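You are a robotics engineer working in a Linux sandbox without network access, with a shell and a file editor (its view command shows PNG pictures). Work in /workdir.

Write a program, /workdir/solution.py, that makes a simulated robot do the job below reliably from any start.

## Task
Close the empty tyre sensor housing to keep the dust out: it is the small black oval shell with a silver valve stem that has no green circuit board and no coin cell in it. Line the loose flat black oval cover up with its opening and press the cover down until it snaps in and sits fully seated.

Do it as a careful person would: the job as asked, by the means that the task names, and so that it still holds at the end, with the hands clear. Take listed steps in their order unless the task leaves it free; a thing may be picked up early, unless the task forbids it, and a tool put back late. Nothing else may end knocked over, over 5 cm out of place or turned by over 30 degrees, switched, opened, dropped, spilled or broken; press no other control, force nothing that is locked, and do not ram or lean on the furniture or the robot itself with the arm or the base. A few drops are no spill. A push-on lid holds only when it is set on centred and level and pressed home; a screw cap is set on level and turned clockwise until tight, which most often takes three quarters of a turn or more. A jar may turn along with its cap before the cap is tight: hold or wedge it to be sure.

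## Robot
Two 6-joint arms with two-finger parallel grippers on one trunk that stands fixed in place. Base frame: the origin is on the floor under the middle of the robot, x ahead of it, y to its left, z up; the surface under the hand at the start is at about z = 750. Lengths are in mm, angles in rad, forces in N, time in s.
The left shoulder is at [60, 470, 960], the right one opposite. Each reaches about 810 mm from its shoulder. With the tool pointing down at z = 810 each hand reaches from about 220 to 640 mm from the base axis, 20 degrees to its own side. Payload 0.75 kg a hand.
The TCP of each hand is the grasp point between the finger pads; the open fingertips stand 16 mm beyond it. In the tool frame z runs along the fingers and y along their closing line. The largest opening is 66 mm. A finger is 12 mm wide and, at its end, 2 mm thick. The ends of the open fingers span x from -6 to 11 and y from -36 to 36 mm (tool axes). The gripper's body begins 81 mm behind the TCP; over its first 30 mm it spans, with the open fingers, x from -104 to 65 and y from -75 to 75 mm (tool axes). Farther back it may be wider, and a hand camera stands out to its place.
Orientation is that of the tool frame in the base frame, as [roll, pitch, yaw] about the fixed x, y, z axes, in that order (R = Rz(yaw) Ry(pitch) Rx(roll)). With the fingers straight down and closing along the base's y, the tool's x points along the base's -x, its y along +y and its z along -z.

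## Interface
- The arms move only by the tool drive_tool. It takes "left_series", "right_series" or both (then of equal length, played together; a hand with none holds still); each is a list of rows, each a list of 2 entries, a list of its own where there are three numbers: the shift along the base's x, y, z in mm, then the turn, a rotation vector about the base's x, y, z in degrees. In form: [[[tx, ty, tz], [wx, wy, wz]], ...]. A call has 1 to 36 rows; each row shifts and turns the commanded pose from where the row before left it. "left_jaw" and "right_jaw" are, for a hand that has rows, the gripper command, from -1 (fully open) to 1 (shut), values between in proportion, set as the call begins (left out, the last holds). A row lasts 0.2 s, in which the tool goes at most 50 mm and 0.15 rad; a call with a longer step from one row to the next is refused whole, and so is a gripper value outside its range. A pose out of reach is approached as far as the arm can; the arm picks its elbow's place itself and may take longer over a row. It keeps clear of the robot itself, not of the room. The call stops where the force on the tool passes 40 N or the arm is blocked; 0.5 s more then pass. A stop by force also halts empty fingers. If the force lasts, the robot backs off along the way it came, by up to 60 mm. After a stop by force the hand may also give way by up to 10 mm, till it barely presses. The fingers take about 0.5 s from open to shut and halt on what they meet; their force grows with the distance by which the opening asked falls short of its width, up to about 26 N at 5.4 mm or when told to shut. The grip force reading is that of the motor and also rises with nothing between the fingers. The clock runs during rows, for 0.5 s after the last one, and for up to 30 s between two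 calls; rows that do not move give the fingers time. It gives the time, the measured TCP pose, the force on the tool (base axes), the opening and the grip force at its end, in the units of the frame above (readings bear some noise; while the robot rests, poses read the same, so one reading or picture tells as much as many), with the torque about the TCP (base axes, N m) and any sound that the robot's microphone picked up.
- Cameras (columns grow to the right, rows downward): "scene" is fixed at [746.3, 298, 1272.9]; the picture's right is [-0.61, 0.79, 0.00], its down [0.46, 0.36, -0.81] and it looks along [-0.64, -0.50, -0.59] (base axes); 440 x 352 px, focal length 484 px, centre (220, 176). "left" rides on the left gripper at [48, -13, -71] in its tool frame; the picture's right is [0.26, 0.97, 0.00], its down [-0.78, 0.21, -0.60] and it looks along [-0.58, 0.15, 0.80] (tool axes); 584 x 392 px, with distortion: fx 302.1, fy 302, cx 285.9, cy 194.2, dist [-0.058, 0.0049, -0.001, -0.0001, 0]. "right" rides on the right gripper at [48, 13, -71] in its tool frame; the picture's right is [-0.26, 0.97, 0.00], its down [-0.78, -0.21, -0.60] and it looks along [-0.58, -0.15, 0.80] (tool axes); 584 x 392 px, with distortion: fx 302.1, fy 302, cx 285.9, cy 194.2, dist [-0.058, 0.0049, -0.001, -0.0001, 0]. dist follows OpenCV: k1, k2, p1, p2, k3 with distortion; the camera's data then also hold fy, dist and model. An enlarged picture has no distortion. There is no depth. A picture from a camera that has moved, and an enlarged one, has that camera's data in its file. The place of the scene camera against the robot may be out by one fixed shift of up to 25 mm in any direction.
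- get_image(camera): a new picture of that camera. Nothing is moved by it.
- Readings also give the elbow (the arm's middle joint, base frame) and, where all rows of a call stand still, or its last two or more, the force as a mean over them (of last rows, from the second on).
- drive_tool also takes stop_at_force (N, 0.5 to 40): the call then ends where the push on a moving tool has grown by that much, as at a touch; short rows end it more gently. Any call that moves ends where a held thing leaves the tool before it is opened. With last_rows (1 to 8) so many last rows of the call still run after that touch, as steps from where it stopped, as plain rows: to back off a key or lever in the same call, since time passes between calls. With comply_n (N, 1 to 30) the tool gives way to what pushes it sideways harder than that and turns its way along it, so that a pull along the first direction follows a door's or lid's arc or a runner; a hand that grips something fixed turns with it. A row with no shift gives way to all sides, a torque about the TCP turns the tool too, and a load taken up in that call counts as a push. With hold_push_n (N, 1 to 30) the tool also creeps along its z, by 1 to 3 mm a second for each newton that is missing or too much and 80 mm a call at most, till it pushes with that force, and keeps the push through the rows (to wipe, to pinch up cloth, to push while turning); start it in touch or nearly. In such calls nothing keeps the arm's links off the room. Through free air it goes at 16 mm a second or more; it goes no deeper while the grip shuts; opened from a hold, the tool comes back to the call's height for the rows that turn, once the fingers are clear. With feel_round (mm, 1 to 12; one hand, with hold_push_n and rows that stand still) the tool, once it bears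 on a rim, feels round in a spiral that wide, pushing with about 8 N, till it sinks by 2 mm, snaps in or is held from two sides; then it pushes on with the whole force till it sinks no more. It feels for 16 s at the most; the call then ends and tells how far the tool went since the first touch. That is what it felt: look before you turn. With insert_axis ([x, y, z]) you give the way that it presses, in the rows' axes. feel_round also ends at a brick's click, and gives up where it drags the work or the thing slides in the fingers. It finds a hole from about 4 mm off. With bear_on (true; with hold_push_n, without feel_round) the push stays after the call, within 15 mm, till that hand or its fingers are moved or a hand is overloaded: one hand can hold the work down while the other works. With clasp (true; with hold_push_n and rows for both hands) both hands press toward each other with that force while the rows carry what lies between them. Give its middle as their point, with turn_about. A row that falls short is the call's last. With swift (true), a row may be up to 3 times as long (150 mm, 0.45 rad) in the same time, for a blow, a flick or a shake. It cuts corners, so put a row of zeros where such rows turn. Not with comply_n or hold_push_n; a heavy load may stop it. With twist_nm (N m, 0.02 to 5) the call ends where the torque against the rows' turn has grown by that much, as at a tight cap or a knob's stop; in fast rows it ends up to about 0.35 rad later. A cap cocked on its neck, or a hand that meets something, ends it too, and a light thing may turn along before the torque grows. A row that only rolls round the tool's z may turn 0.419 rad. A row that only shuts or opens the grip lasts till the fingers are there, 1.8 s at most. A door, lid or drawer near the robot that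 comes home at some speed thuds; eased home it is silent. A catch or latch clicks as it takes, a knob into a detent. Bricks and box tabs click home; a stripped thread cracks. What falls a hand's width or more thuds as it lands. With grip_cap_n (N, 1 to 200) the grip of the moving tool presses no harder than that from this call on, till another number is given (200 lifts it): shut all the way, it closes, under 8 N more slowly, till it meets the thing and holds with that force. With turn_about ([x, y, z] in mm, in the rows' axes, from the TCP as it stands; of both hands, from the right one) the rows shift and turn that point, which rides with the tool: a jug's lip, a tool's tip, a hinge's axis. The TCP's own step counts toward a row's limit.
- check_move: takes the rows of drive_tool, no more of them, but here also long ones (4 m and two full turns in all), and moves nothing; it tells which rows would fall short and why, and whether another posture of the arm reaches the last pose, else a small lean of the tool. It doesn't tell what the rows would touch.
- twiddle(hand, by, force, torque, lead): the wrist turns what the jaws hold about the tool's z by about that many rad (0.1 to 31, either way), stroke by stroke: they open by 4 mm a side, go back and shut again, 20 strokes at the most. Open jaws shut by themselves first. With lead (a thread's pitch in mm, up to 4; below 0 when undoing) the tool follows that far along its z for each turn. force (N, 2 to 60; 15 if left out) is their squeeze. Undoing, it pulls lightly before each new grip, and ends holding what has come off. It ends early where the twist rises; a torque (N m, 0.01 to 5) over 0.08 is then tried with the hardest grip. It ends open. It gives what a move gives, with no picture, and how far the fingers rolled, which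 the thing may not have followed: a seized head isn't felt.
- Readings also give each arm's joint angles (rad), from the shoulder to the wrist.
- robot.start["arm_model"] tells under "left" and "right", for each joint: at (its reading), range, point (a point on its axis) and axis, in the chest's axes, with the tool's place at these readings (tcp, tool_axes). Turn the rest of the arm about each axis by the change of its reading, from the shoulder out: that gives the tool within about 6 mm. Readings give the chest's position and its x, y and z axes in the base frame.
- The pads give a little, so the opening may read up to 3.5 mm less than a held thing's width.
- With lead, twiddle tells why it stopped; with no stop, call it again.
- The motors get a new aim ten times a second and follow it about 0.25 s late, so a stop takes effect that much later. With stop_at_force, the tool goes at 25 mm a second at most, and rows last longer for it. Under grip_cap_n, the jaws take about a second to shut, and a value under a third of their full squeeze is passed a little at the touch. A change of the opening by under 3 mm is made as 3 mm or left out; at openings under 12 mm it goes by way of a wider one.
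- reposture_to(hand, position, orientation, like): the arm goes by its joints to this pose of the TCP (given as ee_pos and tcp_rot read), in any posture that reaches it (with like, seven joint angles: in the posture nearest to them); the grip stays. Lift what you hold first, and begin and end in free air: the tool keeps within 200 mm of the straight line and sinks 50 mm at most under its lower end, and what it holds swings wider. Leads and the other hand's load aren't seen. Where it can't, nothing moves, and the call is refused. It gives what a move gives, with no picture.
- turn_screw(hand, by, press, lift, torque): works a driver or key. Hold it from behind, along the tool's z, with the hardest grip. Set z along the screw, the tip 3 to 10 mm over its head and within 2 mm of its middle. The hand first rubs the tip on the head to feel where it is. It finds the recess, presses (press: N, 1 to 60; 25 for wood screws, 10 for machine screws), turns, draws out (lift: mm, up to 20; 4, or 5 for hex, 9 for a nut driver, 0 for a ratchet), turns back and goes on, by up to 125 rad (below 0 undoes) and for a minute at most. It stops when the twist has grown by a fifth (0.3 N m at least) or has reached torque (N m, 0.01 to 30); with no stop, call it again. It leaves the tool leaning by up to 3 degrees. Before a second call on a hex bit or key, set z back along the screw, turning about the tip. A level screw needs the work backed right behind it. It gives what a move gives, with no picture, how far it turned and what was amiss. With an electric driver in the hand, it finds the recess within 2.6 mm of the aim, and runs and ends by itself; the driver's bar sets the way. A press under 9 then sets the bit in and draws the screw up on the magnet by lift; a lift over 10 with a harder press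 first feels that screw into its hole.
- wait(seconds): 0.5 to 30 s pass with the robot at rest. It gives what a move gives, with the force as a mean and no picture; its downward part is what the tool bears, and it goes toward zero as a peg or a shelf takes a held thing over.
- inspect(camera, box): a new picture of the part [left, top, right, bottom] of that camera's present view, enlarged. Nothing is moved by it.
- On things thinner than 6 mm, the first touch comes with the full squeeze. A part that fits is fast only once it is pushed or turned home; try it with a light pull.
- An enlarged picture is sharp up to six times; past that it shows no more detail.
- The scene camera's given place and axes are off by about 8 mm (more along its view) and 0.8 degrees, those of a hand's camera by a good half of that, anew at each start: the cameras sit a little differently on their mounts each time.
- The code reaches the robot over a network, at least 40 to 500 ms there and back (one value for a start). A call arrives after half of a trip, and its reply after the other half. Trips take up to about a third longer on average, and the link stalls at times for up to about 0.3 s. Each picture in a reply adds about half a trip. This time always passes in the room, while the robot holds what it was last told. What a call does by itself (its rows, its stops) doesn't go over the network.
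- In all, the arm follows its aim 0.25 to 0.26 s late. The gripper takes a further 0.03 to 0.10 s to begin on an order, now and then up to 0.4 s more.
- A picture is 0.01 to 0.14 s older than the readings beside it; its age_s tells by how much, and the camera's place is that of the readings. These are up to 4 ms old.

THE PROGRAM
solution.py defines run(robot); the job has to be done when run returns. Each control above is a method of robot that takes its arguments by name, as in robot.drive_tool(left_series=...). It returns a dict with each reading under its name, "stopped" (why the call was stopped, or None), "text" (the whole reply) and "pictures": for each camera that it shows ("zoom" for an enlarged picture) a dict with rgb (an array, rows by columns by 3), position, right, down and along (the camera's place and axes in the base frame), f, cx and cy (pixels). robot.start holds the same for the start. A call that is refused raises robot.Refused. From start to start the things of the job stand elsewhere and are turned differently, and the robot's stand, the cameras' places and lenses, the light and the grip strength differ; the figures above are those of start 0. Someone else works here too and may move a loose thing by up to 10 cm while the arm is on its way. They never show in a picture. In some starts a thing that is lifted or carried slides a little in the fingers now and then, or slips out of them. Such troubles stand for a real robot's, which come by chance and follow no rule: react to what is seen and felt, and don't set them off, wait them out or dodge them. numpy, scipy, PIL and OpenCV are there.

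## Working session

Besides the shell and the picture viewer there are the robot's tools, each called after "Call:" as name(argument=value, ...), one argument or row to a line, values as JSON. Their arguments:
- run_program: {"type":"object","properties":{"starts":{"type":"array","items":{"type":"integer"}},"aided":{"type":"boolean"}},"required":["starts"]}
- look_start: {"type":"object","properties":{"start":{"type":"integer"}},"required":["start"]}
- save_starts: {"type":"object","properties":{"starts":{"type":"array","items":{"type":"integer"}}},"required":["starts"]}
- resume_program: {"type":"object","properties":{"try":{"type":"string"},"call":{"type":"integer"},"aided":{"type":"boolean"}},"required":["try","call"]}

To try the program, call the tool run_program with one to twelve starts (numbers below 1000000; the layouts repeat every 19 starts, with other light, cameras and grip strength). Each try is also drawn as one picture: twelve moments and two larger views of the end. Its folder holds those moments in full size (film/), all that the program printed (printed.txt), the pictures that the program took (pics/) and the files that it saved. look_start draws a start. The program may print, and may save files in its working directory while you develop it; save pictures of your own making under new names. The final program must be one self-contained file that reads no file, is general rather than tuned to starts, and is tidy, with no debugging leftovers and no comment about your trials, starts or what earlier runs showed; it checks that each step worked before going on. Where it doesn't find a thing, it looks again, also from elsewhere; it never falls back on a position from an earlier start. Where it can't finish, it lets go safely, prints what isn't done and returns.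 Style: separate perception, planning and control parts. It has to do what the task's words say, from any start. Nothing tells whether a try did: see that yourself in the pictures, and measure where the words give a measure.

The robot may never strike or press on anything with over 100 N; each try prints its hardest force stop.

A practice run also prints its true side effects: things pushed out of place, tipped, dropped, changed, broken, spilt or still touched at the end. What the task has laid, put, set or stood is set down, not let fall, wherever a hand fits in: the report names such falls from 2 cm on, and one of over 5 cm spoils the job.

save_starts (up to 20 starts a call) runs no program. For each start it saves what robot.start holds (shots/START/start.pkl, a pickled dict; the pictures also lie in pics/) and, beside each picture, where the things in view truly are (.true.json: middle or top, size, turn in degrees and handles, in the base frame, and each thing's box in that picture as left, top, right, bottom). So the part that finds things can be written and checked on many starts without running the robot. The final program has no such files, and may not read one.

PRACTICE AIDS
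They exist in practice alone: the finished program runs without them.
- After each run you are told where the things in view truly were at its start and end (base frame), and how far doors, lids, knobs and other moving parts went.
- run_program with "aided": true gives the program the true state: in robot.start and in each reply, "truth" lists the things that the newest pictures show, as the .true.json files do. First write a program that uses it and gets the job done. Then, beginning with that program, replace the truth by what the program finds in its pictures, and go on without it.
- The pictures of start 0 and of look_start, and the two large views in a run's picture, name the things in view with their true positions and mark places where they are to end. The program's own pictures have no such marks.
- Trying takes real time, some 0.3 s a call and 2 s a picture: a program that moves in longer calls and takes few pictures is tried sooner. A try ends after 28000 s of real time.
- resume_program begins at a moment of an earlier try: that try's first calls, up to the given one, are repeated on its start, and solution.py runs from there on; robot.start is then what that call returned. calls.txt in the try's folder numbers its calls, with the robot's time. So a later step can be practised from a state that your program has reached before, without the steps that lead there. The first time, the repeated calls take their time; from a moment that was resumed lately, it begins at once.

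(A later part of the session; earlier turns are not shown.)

```bash
cd /workdir && cat src/b_vision.py
```

```text
# ---------------------------------------------------------------- perception

def redness(rgb):
    """How much redder each pixel is than grey plastic; full glare, which only the table gives, counts as red."""
    red, green, _ = cv2.split(cv2.GaussianBlur(rgb, (0, 0), 0.6))
    lit = (green > 15) & (red < 200)
    grey = np.percentile(red[lit] / green[lit], 2) if lit.any() else 1.0
    return np.maximum(np.maximum(red - grey * green, 0), 0.9 * (red - 195)).astype(np.float32)


class View:
    """A picture, the pose of its camera, and which parts of it are free of known things in front."""

    def __init__(self, picture, camera):
        self.rgb = np.asarray(picture["rgb"], np.float32)
        self.camera = camera
        self.focal = np.array([picture["f"], picture.get("fy", picture["f"])], float)
        self.centre = np.array([picture["cx"], picture["cy"]], float) - 0.5
        self.radial = np.array(picture.get("dist", (0, 0)), float)[:2]
        self.size = np.array(self.rgb.shape[1::-1])
        self.red = redness(self.rgb)
        self.table = np.clip((self.red - 4) / 14, 0, 1)
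        self.free = np.ones_like(self.red)

    def project(self, pose, points):
        """The pixels of points that are given in the frame `pose`."""
        local = apply(inverse(self.camera) @ pose, points)
        flat = local[..., :2] / np.maximum(local[..., 2:], 1e-3)
        square = np.minimum((flat ** 2).sum(axis=-1, keepdims=True), 2.5)
        return flat * (1 + self.radial[0] * square + self.radial[1] * square ** 2) * self.focal + self.centre

    def cast(self, pose, pixels, heights):
        """The x and y in the frame `pose` at which the pixels of an enlarged picture lie, for each height."""
        camera = inverse(pose) @ self.camera
        rays = np.c_[(pixels - self.centre) / self.focal, np.ones(len(pixels))] @ camera[:3, :3].T
        return camera[:2, 3] + rays[:, :2] / rays[:, 2:] * (np.reshape(heights, (-1, 1, 1)) - camera[2, 3])

    def scale(self, pose):
        """Pixels per mm at the origin of `pose`."""
        return self.focal[0] / max((inverse(self.camera) @ pose)[2, 3], 40.0)

    def sample(self, image, pixels):
        pixels = np.atleast_2d(pixels).astype(np.float32)
        return cv2.remap(image, pixels[..., 0], pixels[..., 1], cv2.INTER_LINEAR, borderValue=(np.nan,) * 4)

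    def without(self, pose, *bodies):
        """This view with the given convex bodies masked out."""
        view = copy.copy(self)
        view.free = self.free.copy()
        for corners in bodies:
            pixels = np.round(np.clip(self.project(pose, corners), -2e4, 2e4)).astype(np.int32)
            cv2.fillConvexPoly(view.free, cv2.convexHull(pixels), 0)
        return view

    def shows(self, pixels):
        return self.sample(self.free, pixels).reshape(pixels.shape[:-1]) > 0.99


def camera_pose(picture):
    axes = np.array([picture["right"], picture["down"], picture["along"]]).T
    return frame(picture["position"], Rotation.from_matrix(axes).as_matrix())


def peak_offset(before, at, after):
    """Where the parabola through three samples has its top, in samples from the middle one."""
    return np.clip(0.5 * (before - after) / np.minimum(before - 2 * at + after, -1e-6), -0.5, 0.5)


def solve(residuals, start, spread, noise):
    """Robust least squares for values that are expected within about `spread` of zero."""
    values = np.array(start, float)
    stiffness = np.eye(len(values)) / np.square(spread)
    for _ in range(6):
        misfit = residuals(values) / noise
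        slope = np.array([residuals(values + d) / noise - misfit for d in np.eye(len(values)) * 1e-3]) / 1e-3
        weighted = slope / (1 + (misfit / 2) ** 2)
        step = np.linalg.solve(weighted @ slope.T + stiffness, weighted @ misfit + stiffness @ values)
        values -= step
        if np.abs(step).max() < 0.005:
            break
    return values


def search_ovals(view, plane, reach, angles, step, count):
    """The poses on a plane, within `reach` of its origin, that look most like a black oval on the table."""
    half = np.ceil((COVER.outline[0] / 2 + 6) / step) * step
    places = grid(reach[0] + half, reach[1] + half, step)
    pixels = view.project(plane, places)
    top = np.where(view.shows(pixels), view.sample(view.table, pixels) - 0.5, 0).astype(np.float32)
    layers = []
    for angle in angles:
        distance = oval_distance(apply(turn(Z, -angle), grid(half, half, step)), *COVER.outline) - 0.5
        inside = (distance < 0) * np.where(distance > -5, 3.0, 1.0)
        outside = 1.0 * ((distance > 0) & (distance < 5))
        kernel = outside / outside.sum() - inside / inside.sum()
        layers.append(cv2.matchTemplate(top, kernel.astype(np.float32), cv2.TM_CCORR))
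    border = int(half / step)
    places, scores, best = places[border:-border, border:-border], np.max(layers, axis=0), np.argmax(layers, axis=0)
    poses = []
    while len(poses) < count and scores.max() > 0.2:
        peak = np.unravel_index(scores.argmax(), scores.shape)
        poses.append(plane @ upright(*places[peak], angles[best[peak]]))
        scores[np.linalg.norm(places - places[peak], axis=-1) < 30] = 0
    return poses


# ---- the cover, by the outline of its top

def outline_points(outline, count=160):
    """Evenly spread points of an outline, and their outward normals."""
    ring = oval(*outline)
    ring = np.vstack([ring, ring[:1]])
    way = np.r_[0, np.cumsum(np.linalg.norm(np.diff(ring, axis=0), axis=1))]
    points = np.array([np.interp(np.arange(count) / count * way[-1], way, values) for values in ring.T]).T
    normals = np.cross(np.roll(points, -1, axis=0) - np.roll(points, 1, axis=0), Z)
    return points, normals / np.linalg.norm(normals, axis=1, keepdims=True)


def find_edges(view, pixels, normals, reach):
    """Near each pixel, the first step outward from grey plastic to red table or dark shade, and whether there is one."""
    steps = np.arange(-np.ceil(reach) - 4.5, np.ceil(reach) + 4.6, 0.5)
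    tangents = np.c_[-normals[:, 1], normals[:, 0]]
    lines = pixels[:, None] + steps[None, :, None] * normals[:, None]
    image = np.dstack([view.red, view.rgb[..., 2]])
    profiles = np.mean([view.sample(image, lines + k * tangents[:, None]) for k in range(-3, 4)], axis=0)
    red, blue = np.lib.stride_tricks.sliding_window_view(profiles.transpose(2, 0, 1), 17, axis=2)
    kernel = np.arange(-8, 9) * np.exp(-0.5 * (np.arange(-8, 9) / 2.4) ** 2)
    kernel /= kernel[9:].sum()
    rise = np.nan_to_num(np.maximum(red @ kernel, 0) + 0.7 * np.maximum(-blue @ kernel, 0))
    before, at, after = rise[:, :-2], rise[:, 1:-1], rise[:, 2:]
    clutter = np.nan_to_num(3 * red[:, 1:-1, 0] + 0.2 * blue[:, 1:-1, 0]) + 4
    peaks = np.where((at >= before) & (at >= after), at / (at + clutter), 0)
    first = np.maximum.accumulate(np.pad(peaks, ((0, 0), (1, 0)))[:, :-1], axis=1) < 0.25
    scores = peaks * np.where(first, 1, 0.3) * np.exp(-0.5 * (steps[9:-9] / reach) ** 2)
    best = np.arange(len(pixels)), scores.argmax(axis=1)
    offset = steps[9:-9][best[1]] + 0.5 * peak_offset(before[best], at[best], after[best])
    return pixels + offset[:, None] * normals, peaks[best] > 0.2


def fit_cover(view, guess, spread, reaches):
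    """Fit the cover's outline to the picture; gives its pose and the share of the visible outline that was found.

    `spread` tells how far the guess may be off along and about its own axes, and `reaches` how far
    to search in each round. A seventh value takes up how far the picture's blur shifts all edges.
    """
    points, outward = outline_points(COVER.outline)
    values, scale, share = np.zeros(7), view.scale(guess), 0.0
    for reach in reaches:
        reach = max(reach * scale, 2.0)
        pose = guess @ from_vector(values[:6])
        pixels = view.project(pose, points)
        tangents = view.project(pose, points + 0.1 * np.cross(Z, outward)) - pixels
        normals = np.c_[-tangents[:, 1], tangents[:, 0]] / np.linalg.norm(tangents, axis=1, keepdims=True)
        usable = view.shows(pixels + 4 * normals) & view.shows(pixels)
        edges, found = find_edges(view, pixels, normals, reach)
        found &= usable
        if found.sum() < 25:
            return pose, 0.0

        def residuals(v):
            return ((view.project(guess @ from_vector(v[:6]), points) - edges) * normals).sum(axis=1)[found] + v[6]

        values = solve(residuals, values, np.r_[spread, 0.5], max(reach / 5, 0.6))
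        share = np.sum(np.abs(residuals(values)) < max(1.2, 0.3 * scale)) / usable.sum()
    return guess @ from_vector(values[:6]), share


def looks_plain(view, pose):
    """Whether the oval at a pose is evenly grey, apart from the mark near the cover's middle."""
    places = grid(28, 11, 0.25)
    pixels = view.project(pose, places)
    wanted = view.shows(pixels) & (np.abs(places[..., 0]) > 4) & (oval_distance(places, *COVER.outline) < -5)
    if wanted.mean() < 0.3:
        return False
    light = np.log(cv2.GaussianBlur(np.nan_to_num(view.sample(view.rgb, pixels))[..., 1], (0, 0), 1) + 15)
    marks = np.abs(light - cv2.medianBlur(light, 5)) + cv2.morphologyEx(light, cv2.MORPH_TOPHAT, np.ones((9, 9)))
    return np.mean(marks[wanted] > 0.25) < 0.01 and view.sample(view.table, pixels)[wanted].mean() < 0.4


def locate_cover(view, guess, reach):
    """The cover's pose from a guess that is off by up to `reach`, or None where it isn't to be seen."""
    starts = search_ovals(view, guess, (reach, reach), range(-15, 16, 3), 1.0, 1) + [guess]
    fits = [fit_cover(view, start, [3, 3, 8, 4, 4, 3], (3, 2, 1.5, 0.7, 0.5)) for start in starts]
    pose, share = max(fits, key=lambda fit: fit[1])
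    return pose if share > 0.7 and looks_plain(view, pose) else None


def best_resting_fit(view, starts):
    """The best fit of a cover that may lean and may be partly black on black, or None."""
    fits = [fit_cover(view, start, [4, 3, 6, 10, 8, 5], (4, 3, 2, 1.5, 0.7, 0.5)) for start in starts]
    pose, share = max(fits, key=lambda fit: fit[1])
    return pose if share > 0.45 and looks_plain(view, pose) else None


def locate_resting_cover(view, guess, reach):
    return best_resting_fit(view, search_ovals(view, guess, (reach, reach), range(-9, 10, 3), 1.0, 1) + [guess])


def search_round_housing(view, housing):
    """The pose of a cover that lies on, against or near the housing, or None."""
    beside = view.without(housing, hull_of(HOUSING, 1), STEM)
    starts = search_ovals(beside, housing @ shift(z=-3), (80, 80), range(0, 180, 6), 1.5, 3)
    return best_resting_fit(view, starts + [housing @ shift(z=COVER.height)])


def has_slid(view, pose):
    """Whether the held cover is no longer at its pose in the picture, judged by its free end."""
    fits = [fit_cover(view, pose, [1, 0.3, 0.3, 0.3, 2, 0.5], reaches) for reaches in ((0.5, 0.5), (3, 1.5, 0.5))]
    found, share = max(fits, key=lambda fit: fit[1])
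    moved = np.linalg.norm(view.project(found, -32 * X) - view.project(pose, -32 * X)) / view.scale(pose)
    return share < 0.6 or moved > 0.7


# ---- the housing, by its specks

PATTERN_STEP = 0.2


def find_specks(view, scale):
    """The pixels at the middle of light specks; lines and edges give none."""
    sigma = 0.45 * scale
    light = cv2.GaussianBlur(np.log(view.rgb[..., 1] + view.rgb[..., 2] + 30), (0, 0), sigma)
    xx, yy, xy = (cv2.Sobel(light, cv2.CV_32F, *order) * sigma ** 2 / 4 for order in ((2, 0), (0, 2), (1, 1)))
    bulge = cv2.GaussianBlur(np.maximum(-(xx + yy) / 2 - np.hypot((xx - yy) / 2, xy), 0), (0, 0), sigma / 2)
    peaks = (bulge == cv2.dilate(bulge, np.ones((5, 5)))) & (bulge > 0.012) & (view.free > 0)
    rows, columns = np.add(np.nonzero(peaks[1:-1, 1:-1]), 1)
    return np.c_[columns + peak_offset(*(bulge[rows, columns + k] for k in (-1, 0, 1))),
                 rows + peak_offset(*(bulge[rows + k, columns] for k in (-1, 0, 1)))]


def vote_poses(view, specks, guess, reach, angles, heights, count):
    """The poses near a guess for which most pairs of a known and a seen speck agree."""
    cell, candidates = 0.5, []
    half = int(reach / cell)
    size = 2 * half + 1
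    for height in heights:
        places = view.cast(guess, specks, SPECKS[:, 2] + height)
        for angle in angles:
            cells = np.round((places - apply(turn(Z, angle), SPECKS)[:, None, :2]) / cell).reshape(-1, 2) + half
            cells = cells[((cells >= 0) & (cells < size)).all(axis=1)].astype(int)
            votes = np.bincount(cells @ [size, 1], minlength=size ** 2).reshape(size, size).astype(np.float32)
            votes = cv2.GaussianBlur(votes, (0, 0), 0.9) - cv2.GaussianBlur(votes, (0, 0), 3)
            x, y = (np.array(np.unravel_index(votes.argmax(), votes.shape)) - half) * cell
            candidates.append((votes.max(), guess @ upright(x, y, height, angle)))
    return [pose for _, pose in sorted(candidates, key=lambda candidate: -candidate[0])[:count]]


def fit_specks(view, specks, guess, spread, reaches):
    """Fit the known specks to the seen ones; gives the pose, and which of them match and which are in view."""
    values, scale, tree = np.zeros(6), view.scale(guess), cKDTree(specks)
    for reach in reaches:
        pixels = view.project(guess @ from_vector(values), SPECKS)
        distance, nearest = tree.query(pixels)
        visible = view.shows(pixels)
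        paired = visible & (distance < reach * scale)
        if paired.sum() < 3:
            break

        def residuals(v):
            return (view.project(guess @ from_vector(v), SPECKS[paired]) - specks[nearest[paired]]).ravel()

        values = solve(residuals, values, spread, reach * scale / 3)
    return guess @ from_vector(values), visible & (distance < 0.35 * scale), visible


def match_housing(view, guess, reach, angles, heights, spread, reaches):
    """The best of several fits of the housing's specks."""
    specks = find_specks(view, view.scale(guess))
    if len(specks) < 3:
        return guess, np.zeros(len(SPECKS), bool), np.ones(len(SPECKS), bool)
    starts = vote_poses(view, specks, guess, reach, angles, heights, 6)
    return max((fit_specks(view, specks, start, spread, reaches) for start in starts), key=lambda fit: fit[1].sum())


def locate_housing(view, guess, reach):
    """The empty housing's pose from a guess that is off by up to `reach` and may be end for end, or None."""
    angles = np.r_[-15:16:3, 165:196:3]
    pose, matched, visible = match_housing(view, guess, reach, angles, (-14, -7, 0, 7, 14), np.array([3, 3, 8, 5, 5, 3]),
                                           (1.2, 1.2, 0.9, 0.9, 0.6, 0.5, 0.5))
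    on_floor = matched & (SPECKS[:, 2] < -4)
    return pose if matched.sum() >= max(22, 0.33 * visible.sum()) and on_floor.sum() >= 4 else None


def rim_pattern(view, housing, margin):
    """The fine pattern in the plane of the housing's rim, seen from above, and where it is in view."""
    places = grid(34 + margin, 16 + margin, PATTERN_STEP) + 0.3 * Z
    pixels = view.project(housing, places)
    seen = view.shows(pixels).astype(np.float32)
    light = np.log(np.nan_to_num(view.sample(view.rgb, pixels))[..., 1:].sum(axis=-1) + 30) * seen
    fine, coarse = (cv2.GaussianBlur(light, (0, 0), sigma) / (cv2.GaussianBlur(seen, (0, 0), sigma) + 1e-3)
                    for sigma in (1.2, 5))
    return np.clip(fine - coarse, -0.25, 0.25) * seen, seen


def learn_rim(view, housing):
    """The pattern of the rim alone, and the band that it fills."""
    pattern, seen = rim_pattern(view, housing, 0)
    band = seen * (np.abs(oval_distance(grid(34, 16, PATTERN_STEP), *HOUSING.outline) + 1.5) < 1.3)
    return pattern * band, band


def follow_rim(view, rim, guess, reach):
    """The housing's pose by what shows of its rim, from a guess that is shifted by up to `reach`, or None."""
    known, band = rim
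    pattern, seen = rim_pattern(view, guess, reach)
    shared, known_energy, seen_energy = (cv2.matchTemplate(image, template, cv2.TM_CCORR) for image, template in
                                         ((pattern, known), (seen, known ** 2), (pattern ** 2, band)))
    floor = 0.02 * np.sum(known ** 2)
    scores = shared / np.sqrt((np.abs(known_energy) + floor) * (np.abs(seen_energy) + floor))
    row, column = np.add(np.unravel_index(scores[1:-1, 1:-1].argmax(), np.subtract(scores.shape, 2)), 1)
    peak = np.array([column + peak_offset(*scores[row, column - 1:column + 2]),
                     row + peak_offset(*scores[row - 1:row + 2, column])])
    rivals = scores.copy()
    rivals[max(row - 5, 0):row + 6, max(column - 5, 0):column + 6] = 0
    view.scores = scores
    distinct = scores[row, column] > max(0.3, rivals.max() + 0.08)
    return guess @ shift(*peak * PATTERN_STEP - reach) if distinct else None


LOCATE = {COVER: locate_cover, RESTING_COVER: locate_resting_cover, HOUSING: locate_housing}


# ---- the fingers

def finger_edges(opening):
    """Points along the end and the far edge of each finger, in the frame between the fingertips."""
    lines = np.array([[(5.2, -0.2, 0), (-5.9, -0.2, 0)], [(-5.9, -0.2, 0), (-13.7, 2.1, 22)]]) + [0, opening / 2, 0]
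    lines = np.vstack([lines, lines[:, ::-1] * [1, -1, 1]])
    part = np.linspace(0.1, 0.9, 12)[None, :, None]
    return lines[:, :1] * (1 - part) + lines[:, 1:] * part


def finger_bodies(opening):
    """The corners of both fingers with a small margin, in the frame between the fingertips."""
    corners = np.array([(5.6, -0.6, -0.4), (-6.3, -0.6, -0.4), (5.6, 2.4, -0.4), (-6.3, 2.4, -0.4),
                        (14, -0.6, 50), (-25, -0.6, 50), (14, 26, 50), (-25, 26, 50)]) + [0, opening / 2, 0]
    return corners, corners * [1, -1, 1]


def locate_camera(pictures, mount, opening):
    """Where a hand's camera truly sits, from the open fingers in pictures with different backgrounds."""
    view = View(pictures[0], mount)
    contrast = np.mean([np.log(np.float32(picture["rgb"]) + 8) @ np.float32([1.3, -0.35, -0.65])
                        for picture in pictures], axis=0)
    lines = finger_edges(opening)
    points = lines.reshape(-1, 3)
    along = np.diff(view.project(frame(), lines[:, [0, -1]]), axis=1)[:, 0]
    normals = np.c_[along[:, 1], -along[:, 0]] / np.linalg.norm(along, axis=1)[:, None]
    normals = np.repeat(normals, lines.shape[1], axis=0)
    offset = np.zeros(3)
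    for step, blur, cap in ((1.0, 1.5, 0.5), (0.08, 0.8, 1.0)):
        smooth = cv2.GaussianBlur(contrast, (0, 0), blur)
        trials = offset + step * np.mgrid[-18:19, -18:19, -18:19].reshape(3, -1).T
        pixels = view.project(frame(), points[:, None] + trials[None]).reshape(len(points), 37, -1, 2)
        rise = [view.sample(smooth, line + 1.3 * blur * normal) - view.sample(smooth, line - 1.3 * blur * normal)
                for line, normal in zip(pixels, normals)]
        offset = trials[np.argmax(np.clip(np.nan_to_num(rise), -0.2, cap).sum(axis=0))]
    return shift(*-offset) @ mount
```

```bash
cd /workdir && cat src/c_plan.py src/d_arm.py
```

```text
# ---------------------------------------------------------------- planning

REACH = 560.0           # of the wrist from the shoulder's axis, as far as the arm is steady
WRIST_LENGTH = 216.0    # from the wrist to the fingertips
GRIP_PLACE = 18.5       # the cover is held this far from its middle, which keeps the fingers off the stem
RELEASE_GAP = 6.0       # between the fingertips and the rim, while the cover is lined up
CARRY_HEIGHT = 42.0     # of the fingertips over the table: clear of the stem, yet a short fall
TRANSIT_HEIGHT = 110.0


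def toward(pose, shoulder):
    """The level direction from a pose to a shoulder."""
    return (shoulder[:3, 3] - pose[:3, 3]) * [1, 1, 0] / span(pose, shoulder)


def facing(pose, shoulder):
    return aligned(pose, toward(pose, shoulder))


def overreach(part, shoulder):
    """How far a part lies beyond where an upright hand can hold its nearer end."""
    return span(facing(part, shoulder) @ shift(GRIP_PLACE) @ inverse(TIPS), shoulder) - REACH


def leaning(tips, shoulder, way=(0, 0, 0)):
    """A pose of the fingertips, leant toward the shoulder as far as the arm needs to reach it and go on by `way`."""
    wrist = tips @ shift(z=WRIST_LENGTH) @ inverse(TIPS)
    beyond = max(span(wrist, shoulder), span(shift(*way) @ wrist, shoulder), REACH) - REACH
    by_leaning, inward = min(beyond, WRIST_LENGTH / 2), toward(tips, shoulder)
    lean = turn(np.cross(Z, inward), np.degrees(np.arcsin(by_leaning / WRIST_LENGTH)))
    return frame(tips[:3, 3] + inward * (beyond - by_leaning), lean[:3, :3] @ tips[:3, :3])


def clearance(housing, cover):
    """The gap between the housing with its stem, and a cover with room for the fingers beside it."""
    stem = np.linspace(STEM[[0, 4]], STEM[[2, 6]], 6).reshape(-1, 3)
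    taken = apply(inverse(level(cover)) @ housing, np.vstack([oval(*HOUSING.outline), stem]))
    return oval_distance(taken, COVER.outline[0], 55, 10).min()


def overhang(housing, pose):
    """How far outside the housing's outline the origin of a pose lies."""
    return oval_distance((inverse(housing) @ pose)[:3, 3], *HOUSING.outline)


def freer_end(housing, cover):
    """A cover's pose, end for end if need be so that its x points to the end with more room for the fingers."""
    def room(pose):
        place = pose @ shift(GRIP_PLACE)
        return overhang(housing, place) + span(place, housing @ frame(STEM.mean(axis=0)))

    return max(cover, cover @ turn(Z, 180), key=room)


def way_in(part, shoulder):
    """The way by which a part has to be drawn for an arm to work on it; none if it is near enough."""
    beyond = overreach(part, shoulder)
    return toward(part, shoulder) * (beyond + 10) * (beyond > 12)


def way_clear(housing, cover, shoulder):
    """The way by which a cover slides clear of the housing, well on the table and within reach."""
    def cost(way):
        goal = shift(*way) @ cover
        gaps = [clearance(housing, shift(*way * part) @ cover) for part in (0.25, 0.5, 1)]
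        return 5 * max(335 - goal[0, 3], 0) + 2 * max(overreach(goal, shoulder), 0) - sum(gaps)

    return min((apply(turn(Z, angle), 60 * X) for angle in range(0, 360, 15)), key=cost)


def closing_effort(housing, cover, shoulder):
    """How ill an arm is placed to close the housing: the way to draw it, and tolls for a handover and a crowd."""
    way = way_in(housing, shoulder)
    crowded = way.any() and clearance(shift(*way) @ housing, cover) < 10
    return np.linalg.norm(way) + 8 * (overreach(cover, shoulder) > 20) + 40 * crowded


def free_spot(housing, margin, shoulders, near):
    """A place for the cover in front of the robot that these arms reach and that is `margin` clear of the housing."""
    def cost(spot):
        beyond = max(overreach(spot, shoulder) for shoulder in shoulders)
        return 2 * max(beyond + 10, 0) + 2 * max(margin - clearance(housing, spot), 0) + 0.02 * span(spot, near)

    return min((upright(x, y, TABLE_HEIGHT + COVER.height, 90) for x in (335, 355, 375, 395) for y in range(-320, 321, 10)),
               key=cost)


def hovering(housing, held, gap):
    """The pose of the fingertips in which the held cover is lined up, and it and they are `gap` over the rim."""
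    tips = housing @ shift(z=COVER.height) @ inverse(held)
    lowest = apply(tips, [(x, y, 0) for x in (-6, 6) for y in (-15, 15)])[:, 2].min()
    return shift(z=gap + max(housing[2, 3] - lowest, 0)) @ tips


def misalignment(cover, housing):
    """How far a cover is out of line with the opening: along its length, and sideways at its worse end."""
    ends = apply(inverse(housing) @ cover, np.outer([-30, 30], X))
    return abs(ends[:, 0].mean()), np.abs(ends[:, 1]).max()


def carry_path(start, goal):
    """A level way that keeps to the robot's side of the table, and turns only in its last leg."""
    corner = start.copy()
    corner[:3, 3] = min(start[0, 3], goal[0, 3]), goal[1, 3], goal[2, 3]
    return [corner, goal]


# ---------------------------------------------------------------- control

JOINTS = [0, 1, 3, 4, 5, 6]
STILL = [[0.0, 0.0, 0.0], [0.0, 0.0, 0.0]]


class Setback(Exception):
    """A step didn't work, so the job has to begin anew from what can be seen."""


class Linkage:
    """The kinematics of one arm."""

    def __init__(self, start, side):
        model = start["arm_model"][side]
        chest = frame(start["chest position"], np.array(start["chest axes"]).T)
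        self.rest = np.array(model["at"])[JOINTS]
        self.points = apply(chest, np.array(model["point"])[JOINTS])
        self.axes = np.array(model["axis"])[JOINTS] @ chest[:3, :3].T
        self.axes /= np.linalg.norm(self.axes, axis=1, keepdims=True)
        rotation = Rotation.from_matrix(chest[:3, :3] @ np.array(model["tool_axes"]).T).as_matrix()
        self.tool = frame(apply(chest, model["tcp"]), rotation)

    def forward(self, joints):
        """The tool's pose, and how it shifts and turns for each rad of each joint."""
        pose, axes, points = frame(), [], []
        for axis, point, angle in zip(self.axes, self.points, joints - self.rest):
            axes.append(pose[:3, :3] @ axis)
            points.append(apply(pose, point))
            rotation = cv2.Rodrigues(axis * angle)[0]
            pose = pose @ frame(point - rotation @ point, rotation)
        pose = pose @ self.tool
        return pose, np.vstack([np.cross(axes, pose[:3, 3] - np.array(points)).T, np.degrees(axes).T])

    def joints_for(self, pose, joints):
        """The joint angles near `joints` that come closest to a pose."""
        weights = np.array([1, 1, 1, 3.5, 3.5, 3.5])
        for _ in range(60):
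            reached, jacobian = self.forward(joints)
            error, jacobian = difference(pose, reached) * weights, jacobian * weights[:, None]
            if np.abs(error).max() < 1e-3:
                break
            step = np.linalg.solve(jacobian.T @ jacobian + 4 * np.eye(6), jacobian.T @ error)
            joints = joints + step * min(1.0, 0.4 / np.abs(step).max())
        return joints


class Arm:
    """Moves one hand to poses of the frame between its fingertips, in spite of sag and friction."""

    # How far each joint's command has to lead before the joint moves, how far it sags (rad), and its N mm per rad.
    FRICTION = np.array([2, 17, 7, 2, 3, 2]) * 1e-3
    SAG = np.array([0, -24, -8, 0, 0, 0]) * 1e-3
    STIFFNESS = np.array([43, 220, 260, 20, 37, 10]) * 1e3

    def __init__(self, robot, side):
        self.robot, self.side = robot, side
        self.linkage = Linkage(robot.start, side)
        self.shoulder = frame(self.linkage.points[1])
        self.skew = frame()
        self.bias = self.SAG.copy()
        self.heard = ""
        self.read(robot.start)
        self.command = self.tool

    def read(self, reply):
        self.reply = reply
        rotation = Rotation.from_euler("xyz", reply[self.side + "_tcp_rot"]).as_matrix()
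        self.tool = frame(reply[self.side + "_ee_pos"], rotation)
        self.opening = reply[self.side + "_opening"]
        self.joints = self.linkage.joints_for(self.tool, np.array(reply[self.side + "_joint angles"])[JOINTS])

    def check(self, reply):
        """Take in the reply to a move, and raise a setback if the move was stopped."""
        self.read(reply)
        self.heard += "".join(line for line in reply["text"].splitlines() if line.startswith("heard"))
        if reply["stopped"]:
            self.command = self.tool
            raise Setback(f"the {self.side} arm {reply['stopped']}")

    @property
    def tips(self):
        """The pose of the fingertips; `skew` is how far the hand is truly turned from its reading."""
        read = self.tool @ TIPS
        return frame(read[:3, 3], self.skew[:3, :3] @ read[:3, :3])

    def tool_for(self, tips):
        return frame(tips[:3, 3], self.skew[:3, :3].T @ tips[:3, :3]) @ inverse(TIPS)

    def level_by(self, pose, weight):
        """Correct the skew by the measured pose of a thing that lies level; gives its pose afterwards."""
        seen = inverse(self.tips) @ pose
        self.skew = from_vector(weight * difference(level(pose), pose)) @ self.skew
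        return level(self.tips @ seen)

    def anchor(self):
        """Make the commanded pose known exactly, with the hand staying about where it is. Only in free air."""
        command = self.linkage.forward(self.joints + self.bias)[0]
        orientation = Rotation.from_matrix(command[:3, :3]).as_euler("xyz")
        try:
            reply = self.robot.reposture_to(hand=self.side, position=list(command[:3, 3]), orientation=list(orientation),
                                            like=self.reply[self.side + "_joint angles"])
        except self.robot.Refused:
            return
        self.command = command
        self.check(reply)

    def jacobian(self):
        """How the fingertips shift and turn for each rad of each joint."""
        jacobian = self.linkage.forward(self.joints)[1]
        jacobian[:3] += np.cross(np.radians(jacobian[3:]).T, self.tips[:3, 3] - self.tool[:3, 3]).T
        return jacobian

    def drive(self, rows, opening=None, **options):
        options[self.side + "_series"] = rows
        if opening is not None:
            options[self.side + "_jaw"] = float(np.clip(1 - 2 * opening / FULL_OPENING, -1, 1))
        self.check(self.robot.drive_tool(**options))

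    def glide(self, commands, opening=None):
        """Take the commanded pose along straight lines through the given poses."""
        rows = []
        for command in commands:
            step = difference(command, self.command)
            count = int(np.ceil(max(np.linalg.norm(step[:3]) / 40, np.linalg.norm(step[3:]) / 8, 1)))
            rows += [[list(step[:3] / count), list(step[3:] / count)]] * count
            self.command = command
        rows.append(STILL)
        for first in range(0, len(rows), 36):
            self.drive(rows[first:first + 36], opening)

    def push_joints(self, change, opening=None):
        """Turn the joints by `change`, leading each through its friction, and learn from the outcome."""
        goal = self.joints + change
        lead = self.bias + self.FRICTION * np.clip(change / np.array([0.3, 0.3, 0.3, 1, 1, 1]) * 1e3, -1, 1)
        way = [goal] if np.abs(change).max() < 0.02 else [self.joints, goal]
        if abs(change[5]) > 2:
            way.insert(1, goal - change / 2)
        self.glide([self.linkage.forward(joints + lead)[0] for joints in way], opening)
        self.bias += np.clip(0.7 * (goal - self.joints), -0.01, 0.01)

    def change_for(self, tips):
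        """How the joints have to turn to reach a pose, with the wrist's roll kept inside its range."""
        goal = self.linkage.joints_for(self.tool_for(tips), self.joints)
        goal[5] = (goal[5] + np.pi) % (2 * np.pi) - np.pi
        return goal - self.joints

    def travel(self, tips, opening=None):
        """Go to within a few mm of a pose."""
        self.push_joints(self.change_for(tips), opening)
        if np.linalg.norm(difference(tips, self.tips)[:3]) > 20:
            raise Setback(f"the {self.side} arm fell short")

    def relax(self):
        """Take the lead off the joints, so that they don't creep on."""
        self.push_joints(np.zeros(6))

    def nudge(self, tips):
        """Shift the command by part of a small error, sparing the sticky shoulder.

        The arm ignores very small changes of its command, so the way there includes a slight twist of the wrist.
        """
        weights = np.array([10, 10, 3, 2.6, 2.6, 9])
        slope = self.jacobian() * weights[:, None] * [1, 0, 1, 1, 1, 1]
        error = difference(tips, self.tips) * weights
        change = np.linalg.solve(slope.T @ slope + 1e4 * np.eye(6), slope.T @ error)
        command = self.linkage.forward(self.linkage.joints_for(self.command, self.joints) + 0.55 * change)[0]
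        self.glide([command @ turn(Z, 1.2), command])

    def settle(self, tips, sideways, height, degrees):
        """Go to a pose, then nudge until it is met within the given tolerances."""
        if np.linalg.norm(difference(tips, self.tips)[:3]) > 5:
            self.travel(shift(z=2) @ tips)
            self.relax()
        for _ in range(30):
            error = difference(tips, self.tips)
            if np.hypot(*error[:2]) < sideways and abs(error[2]) < height and abs(error[5]) < degrees:
                return
            self.nudge(tips)
        raise Setback(f"the {self.side} arm would not settle")

    def grip(self, opening, force=200):
        self.drive([STILL], opening, grip_cap_n=force)
        self.drive([STILL] * 2)

    def touch(self, slide=(0, 0, 0)):
        """Creep along the fingers until they bear lightly on something, while sliding by the given way."""
        rows = int(np.clip(np.linalg.norm(slide) / 4, 5, 18))
        self.drive([[list(np.divide(slide, rows)), STILL[1]]] * rows + [STILL] * 5, hold_push_n=3)
        self.command = self.linkage.forward(self.joints + self.bias + self.FRICTION * Y[[0, 1, 0, 0, 0, 0]] + self.strain(3))[0]

    def land(self):
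        """Sink onto what lies 5 to 15 mm below. A short move down sets the joints' friction that way first."""
        self.travel(shift(z=-3) @ self.tips)
        self.touch()

    def strain(self, force):
        """How far the joints' commands have to lead for the fingertips to press straight down with a force."""
        return -force * self.jacobian()[2] / self.STIFFNESS

    def press_harder(self, force):
        """Add to the force with which the fingertips bear down, without dragging them sideways."""
        commanded = self.linkage.joints_for(self.command, self.joints)
        self.glide([self.linkage.forward(commanded + self.strain(force))[0]])

    def rise(self, height):
        """Go straight up until the fingertips are about `height` over the table."""
        for _ in range(3):
            missing = TABLE_HEIGHT + height - self.tips[2, 3]
            if missing > 0.08 * height:
                self.travel(leaning(shift(z=missing) @ self.tips, self.shoulder))

    def withdraw(self):
        """Rise to carrying height from a touch or a stop, after which the commanded pose is only roughly known."""
        bias = self.bias.copy()
        self.push_joints(self.change_for(shift(z=max(TABLE_HEIGHT + CARRY_HEIGHT - self.tips[2, 3], 3)) @ self.tips))
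        self.bias = bias
        self.anchor()
        self.rise(CARRY_HEIGHT)


class Hand(Arm):
    """An arm together with its camera; `held` is the cover's pose between the fingertips while they hold it."""

    def __init__(self, robot, side):
        super().__init__(robot, side)
        self.start_picture = robot.start["pictures"][side]
        self.mount = inverse(self.tips) @ camera_pose(self.start_picture)
        self.held = None

    def grips_cover(self):
        """Whether the fully shut fingers stand as far apart as on the cover, whose width their pads take a little off."""
        return abs(self.opening - COVER.outline[1] + 0.6) < 0.9

    def picture(self):
        return self.robot.get_image(camera=self.side)["pictures"][self.side]

    def view(self, picture):
        return View(picture, self.tips @ self.mount).without(self.tips, *finger_bodies(self.opening))

    def past_cover(self, view):
        """A view with the held cover, if any, masked out."""
        return view if self.held is None else view.without(self.tips @ self.held, hull_of(COVER, 0.3))

    def close_up(self, margin, *poses):
        """An enlarged view of the parts at these poses and of `margin` round them."""
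        whole = View(self.start_picture, self.tips @ self.mount)
        outline = oval(*np.add(HOUSING.outline, [2 * margin, 2 * margin, margin]))
        pixels = np.vstack([whole.project(pose, outline) for pose in poses])
        box = np.r_[np.clip(pixels.min(axis=0), 0, whole.size - 30), np.clip(pixels.max(axis=0), 30, whole.size)]
        return self.view(self.robot.inspect(camera=self.side, box=[int(side) for side in box])["pictures"]["zoom"])
```

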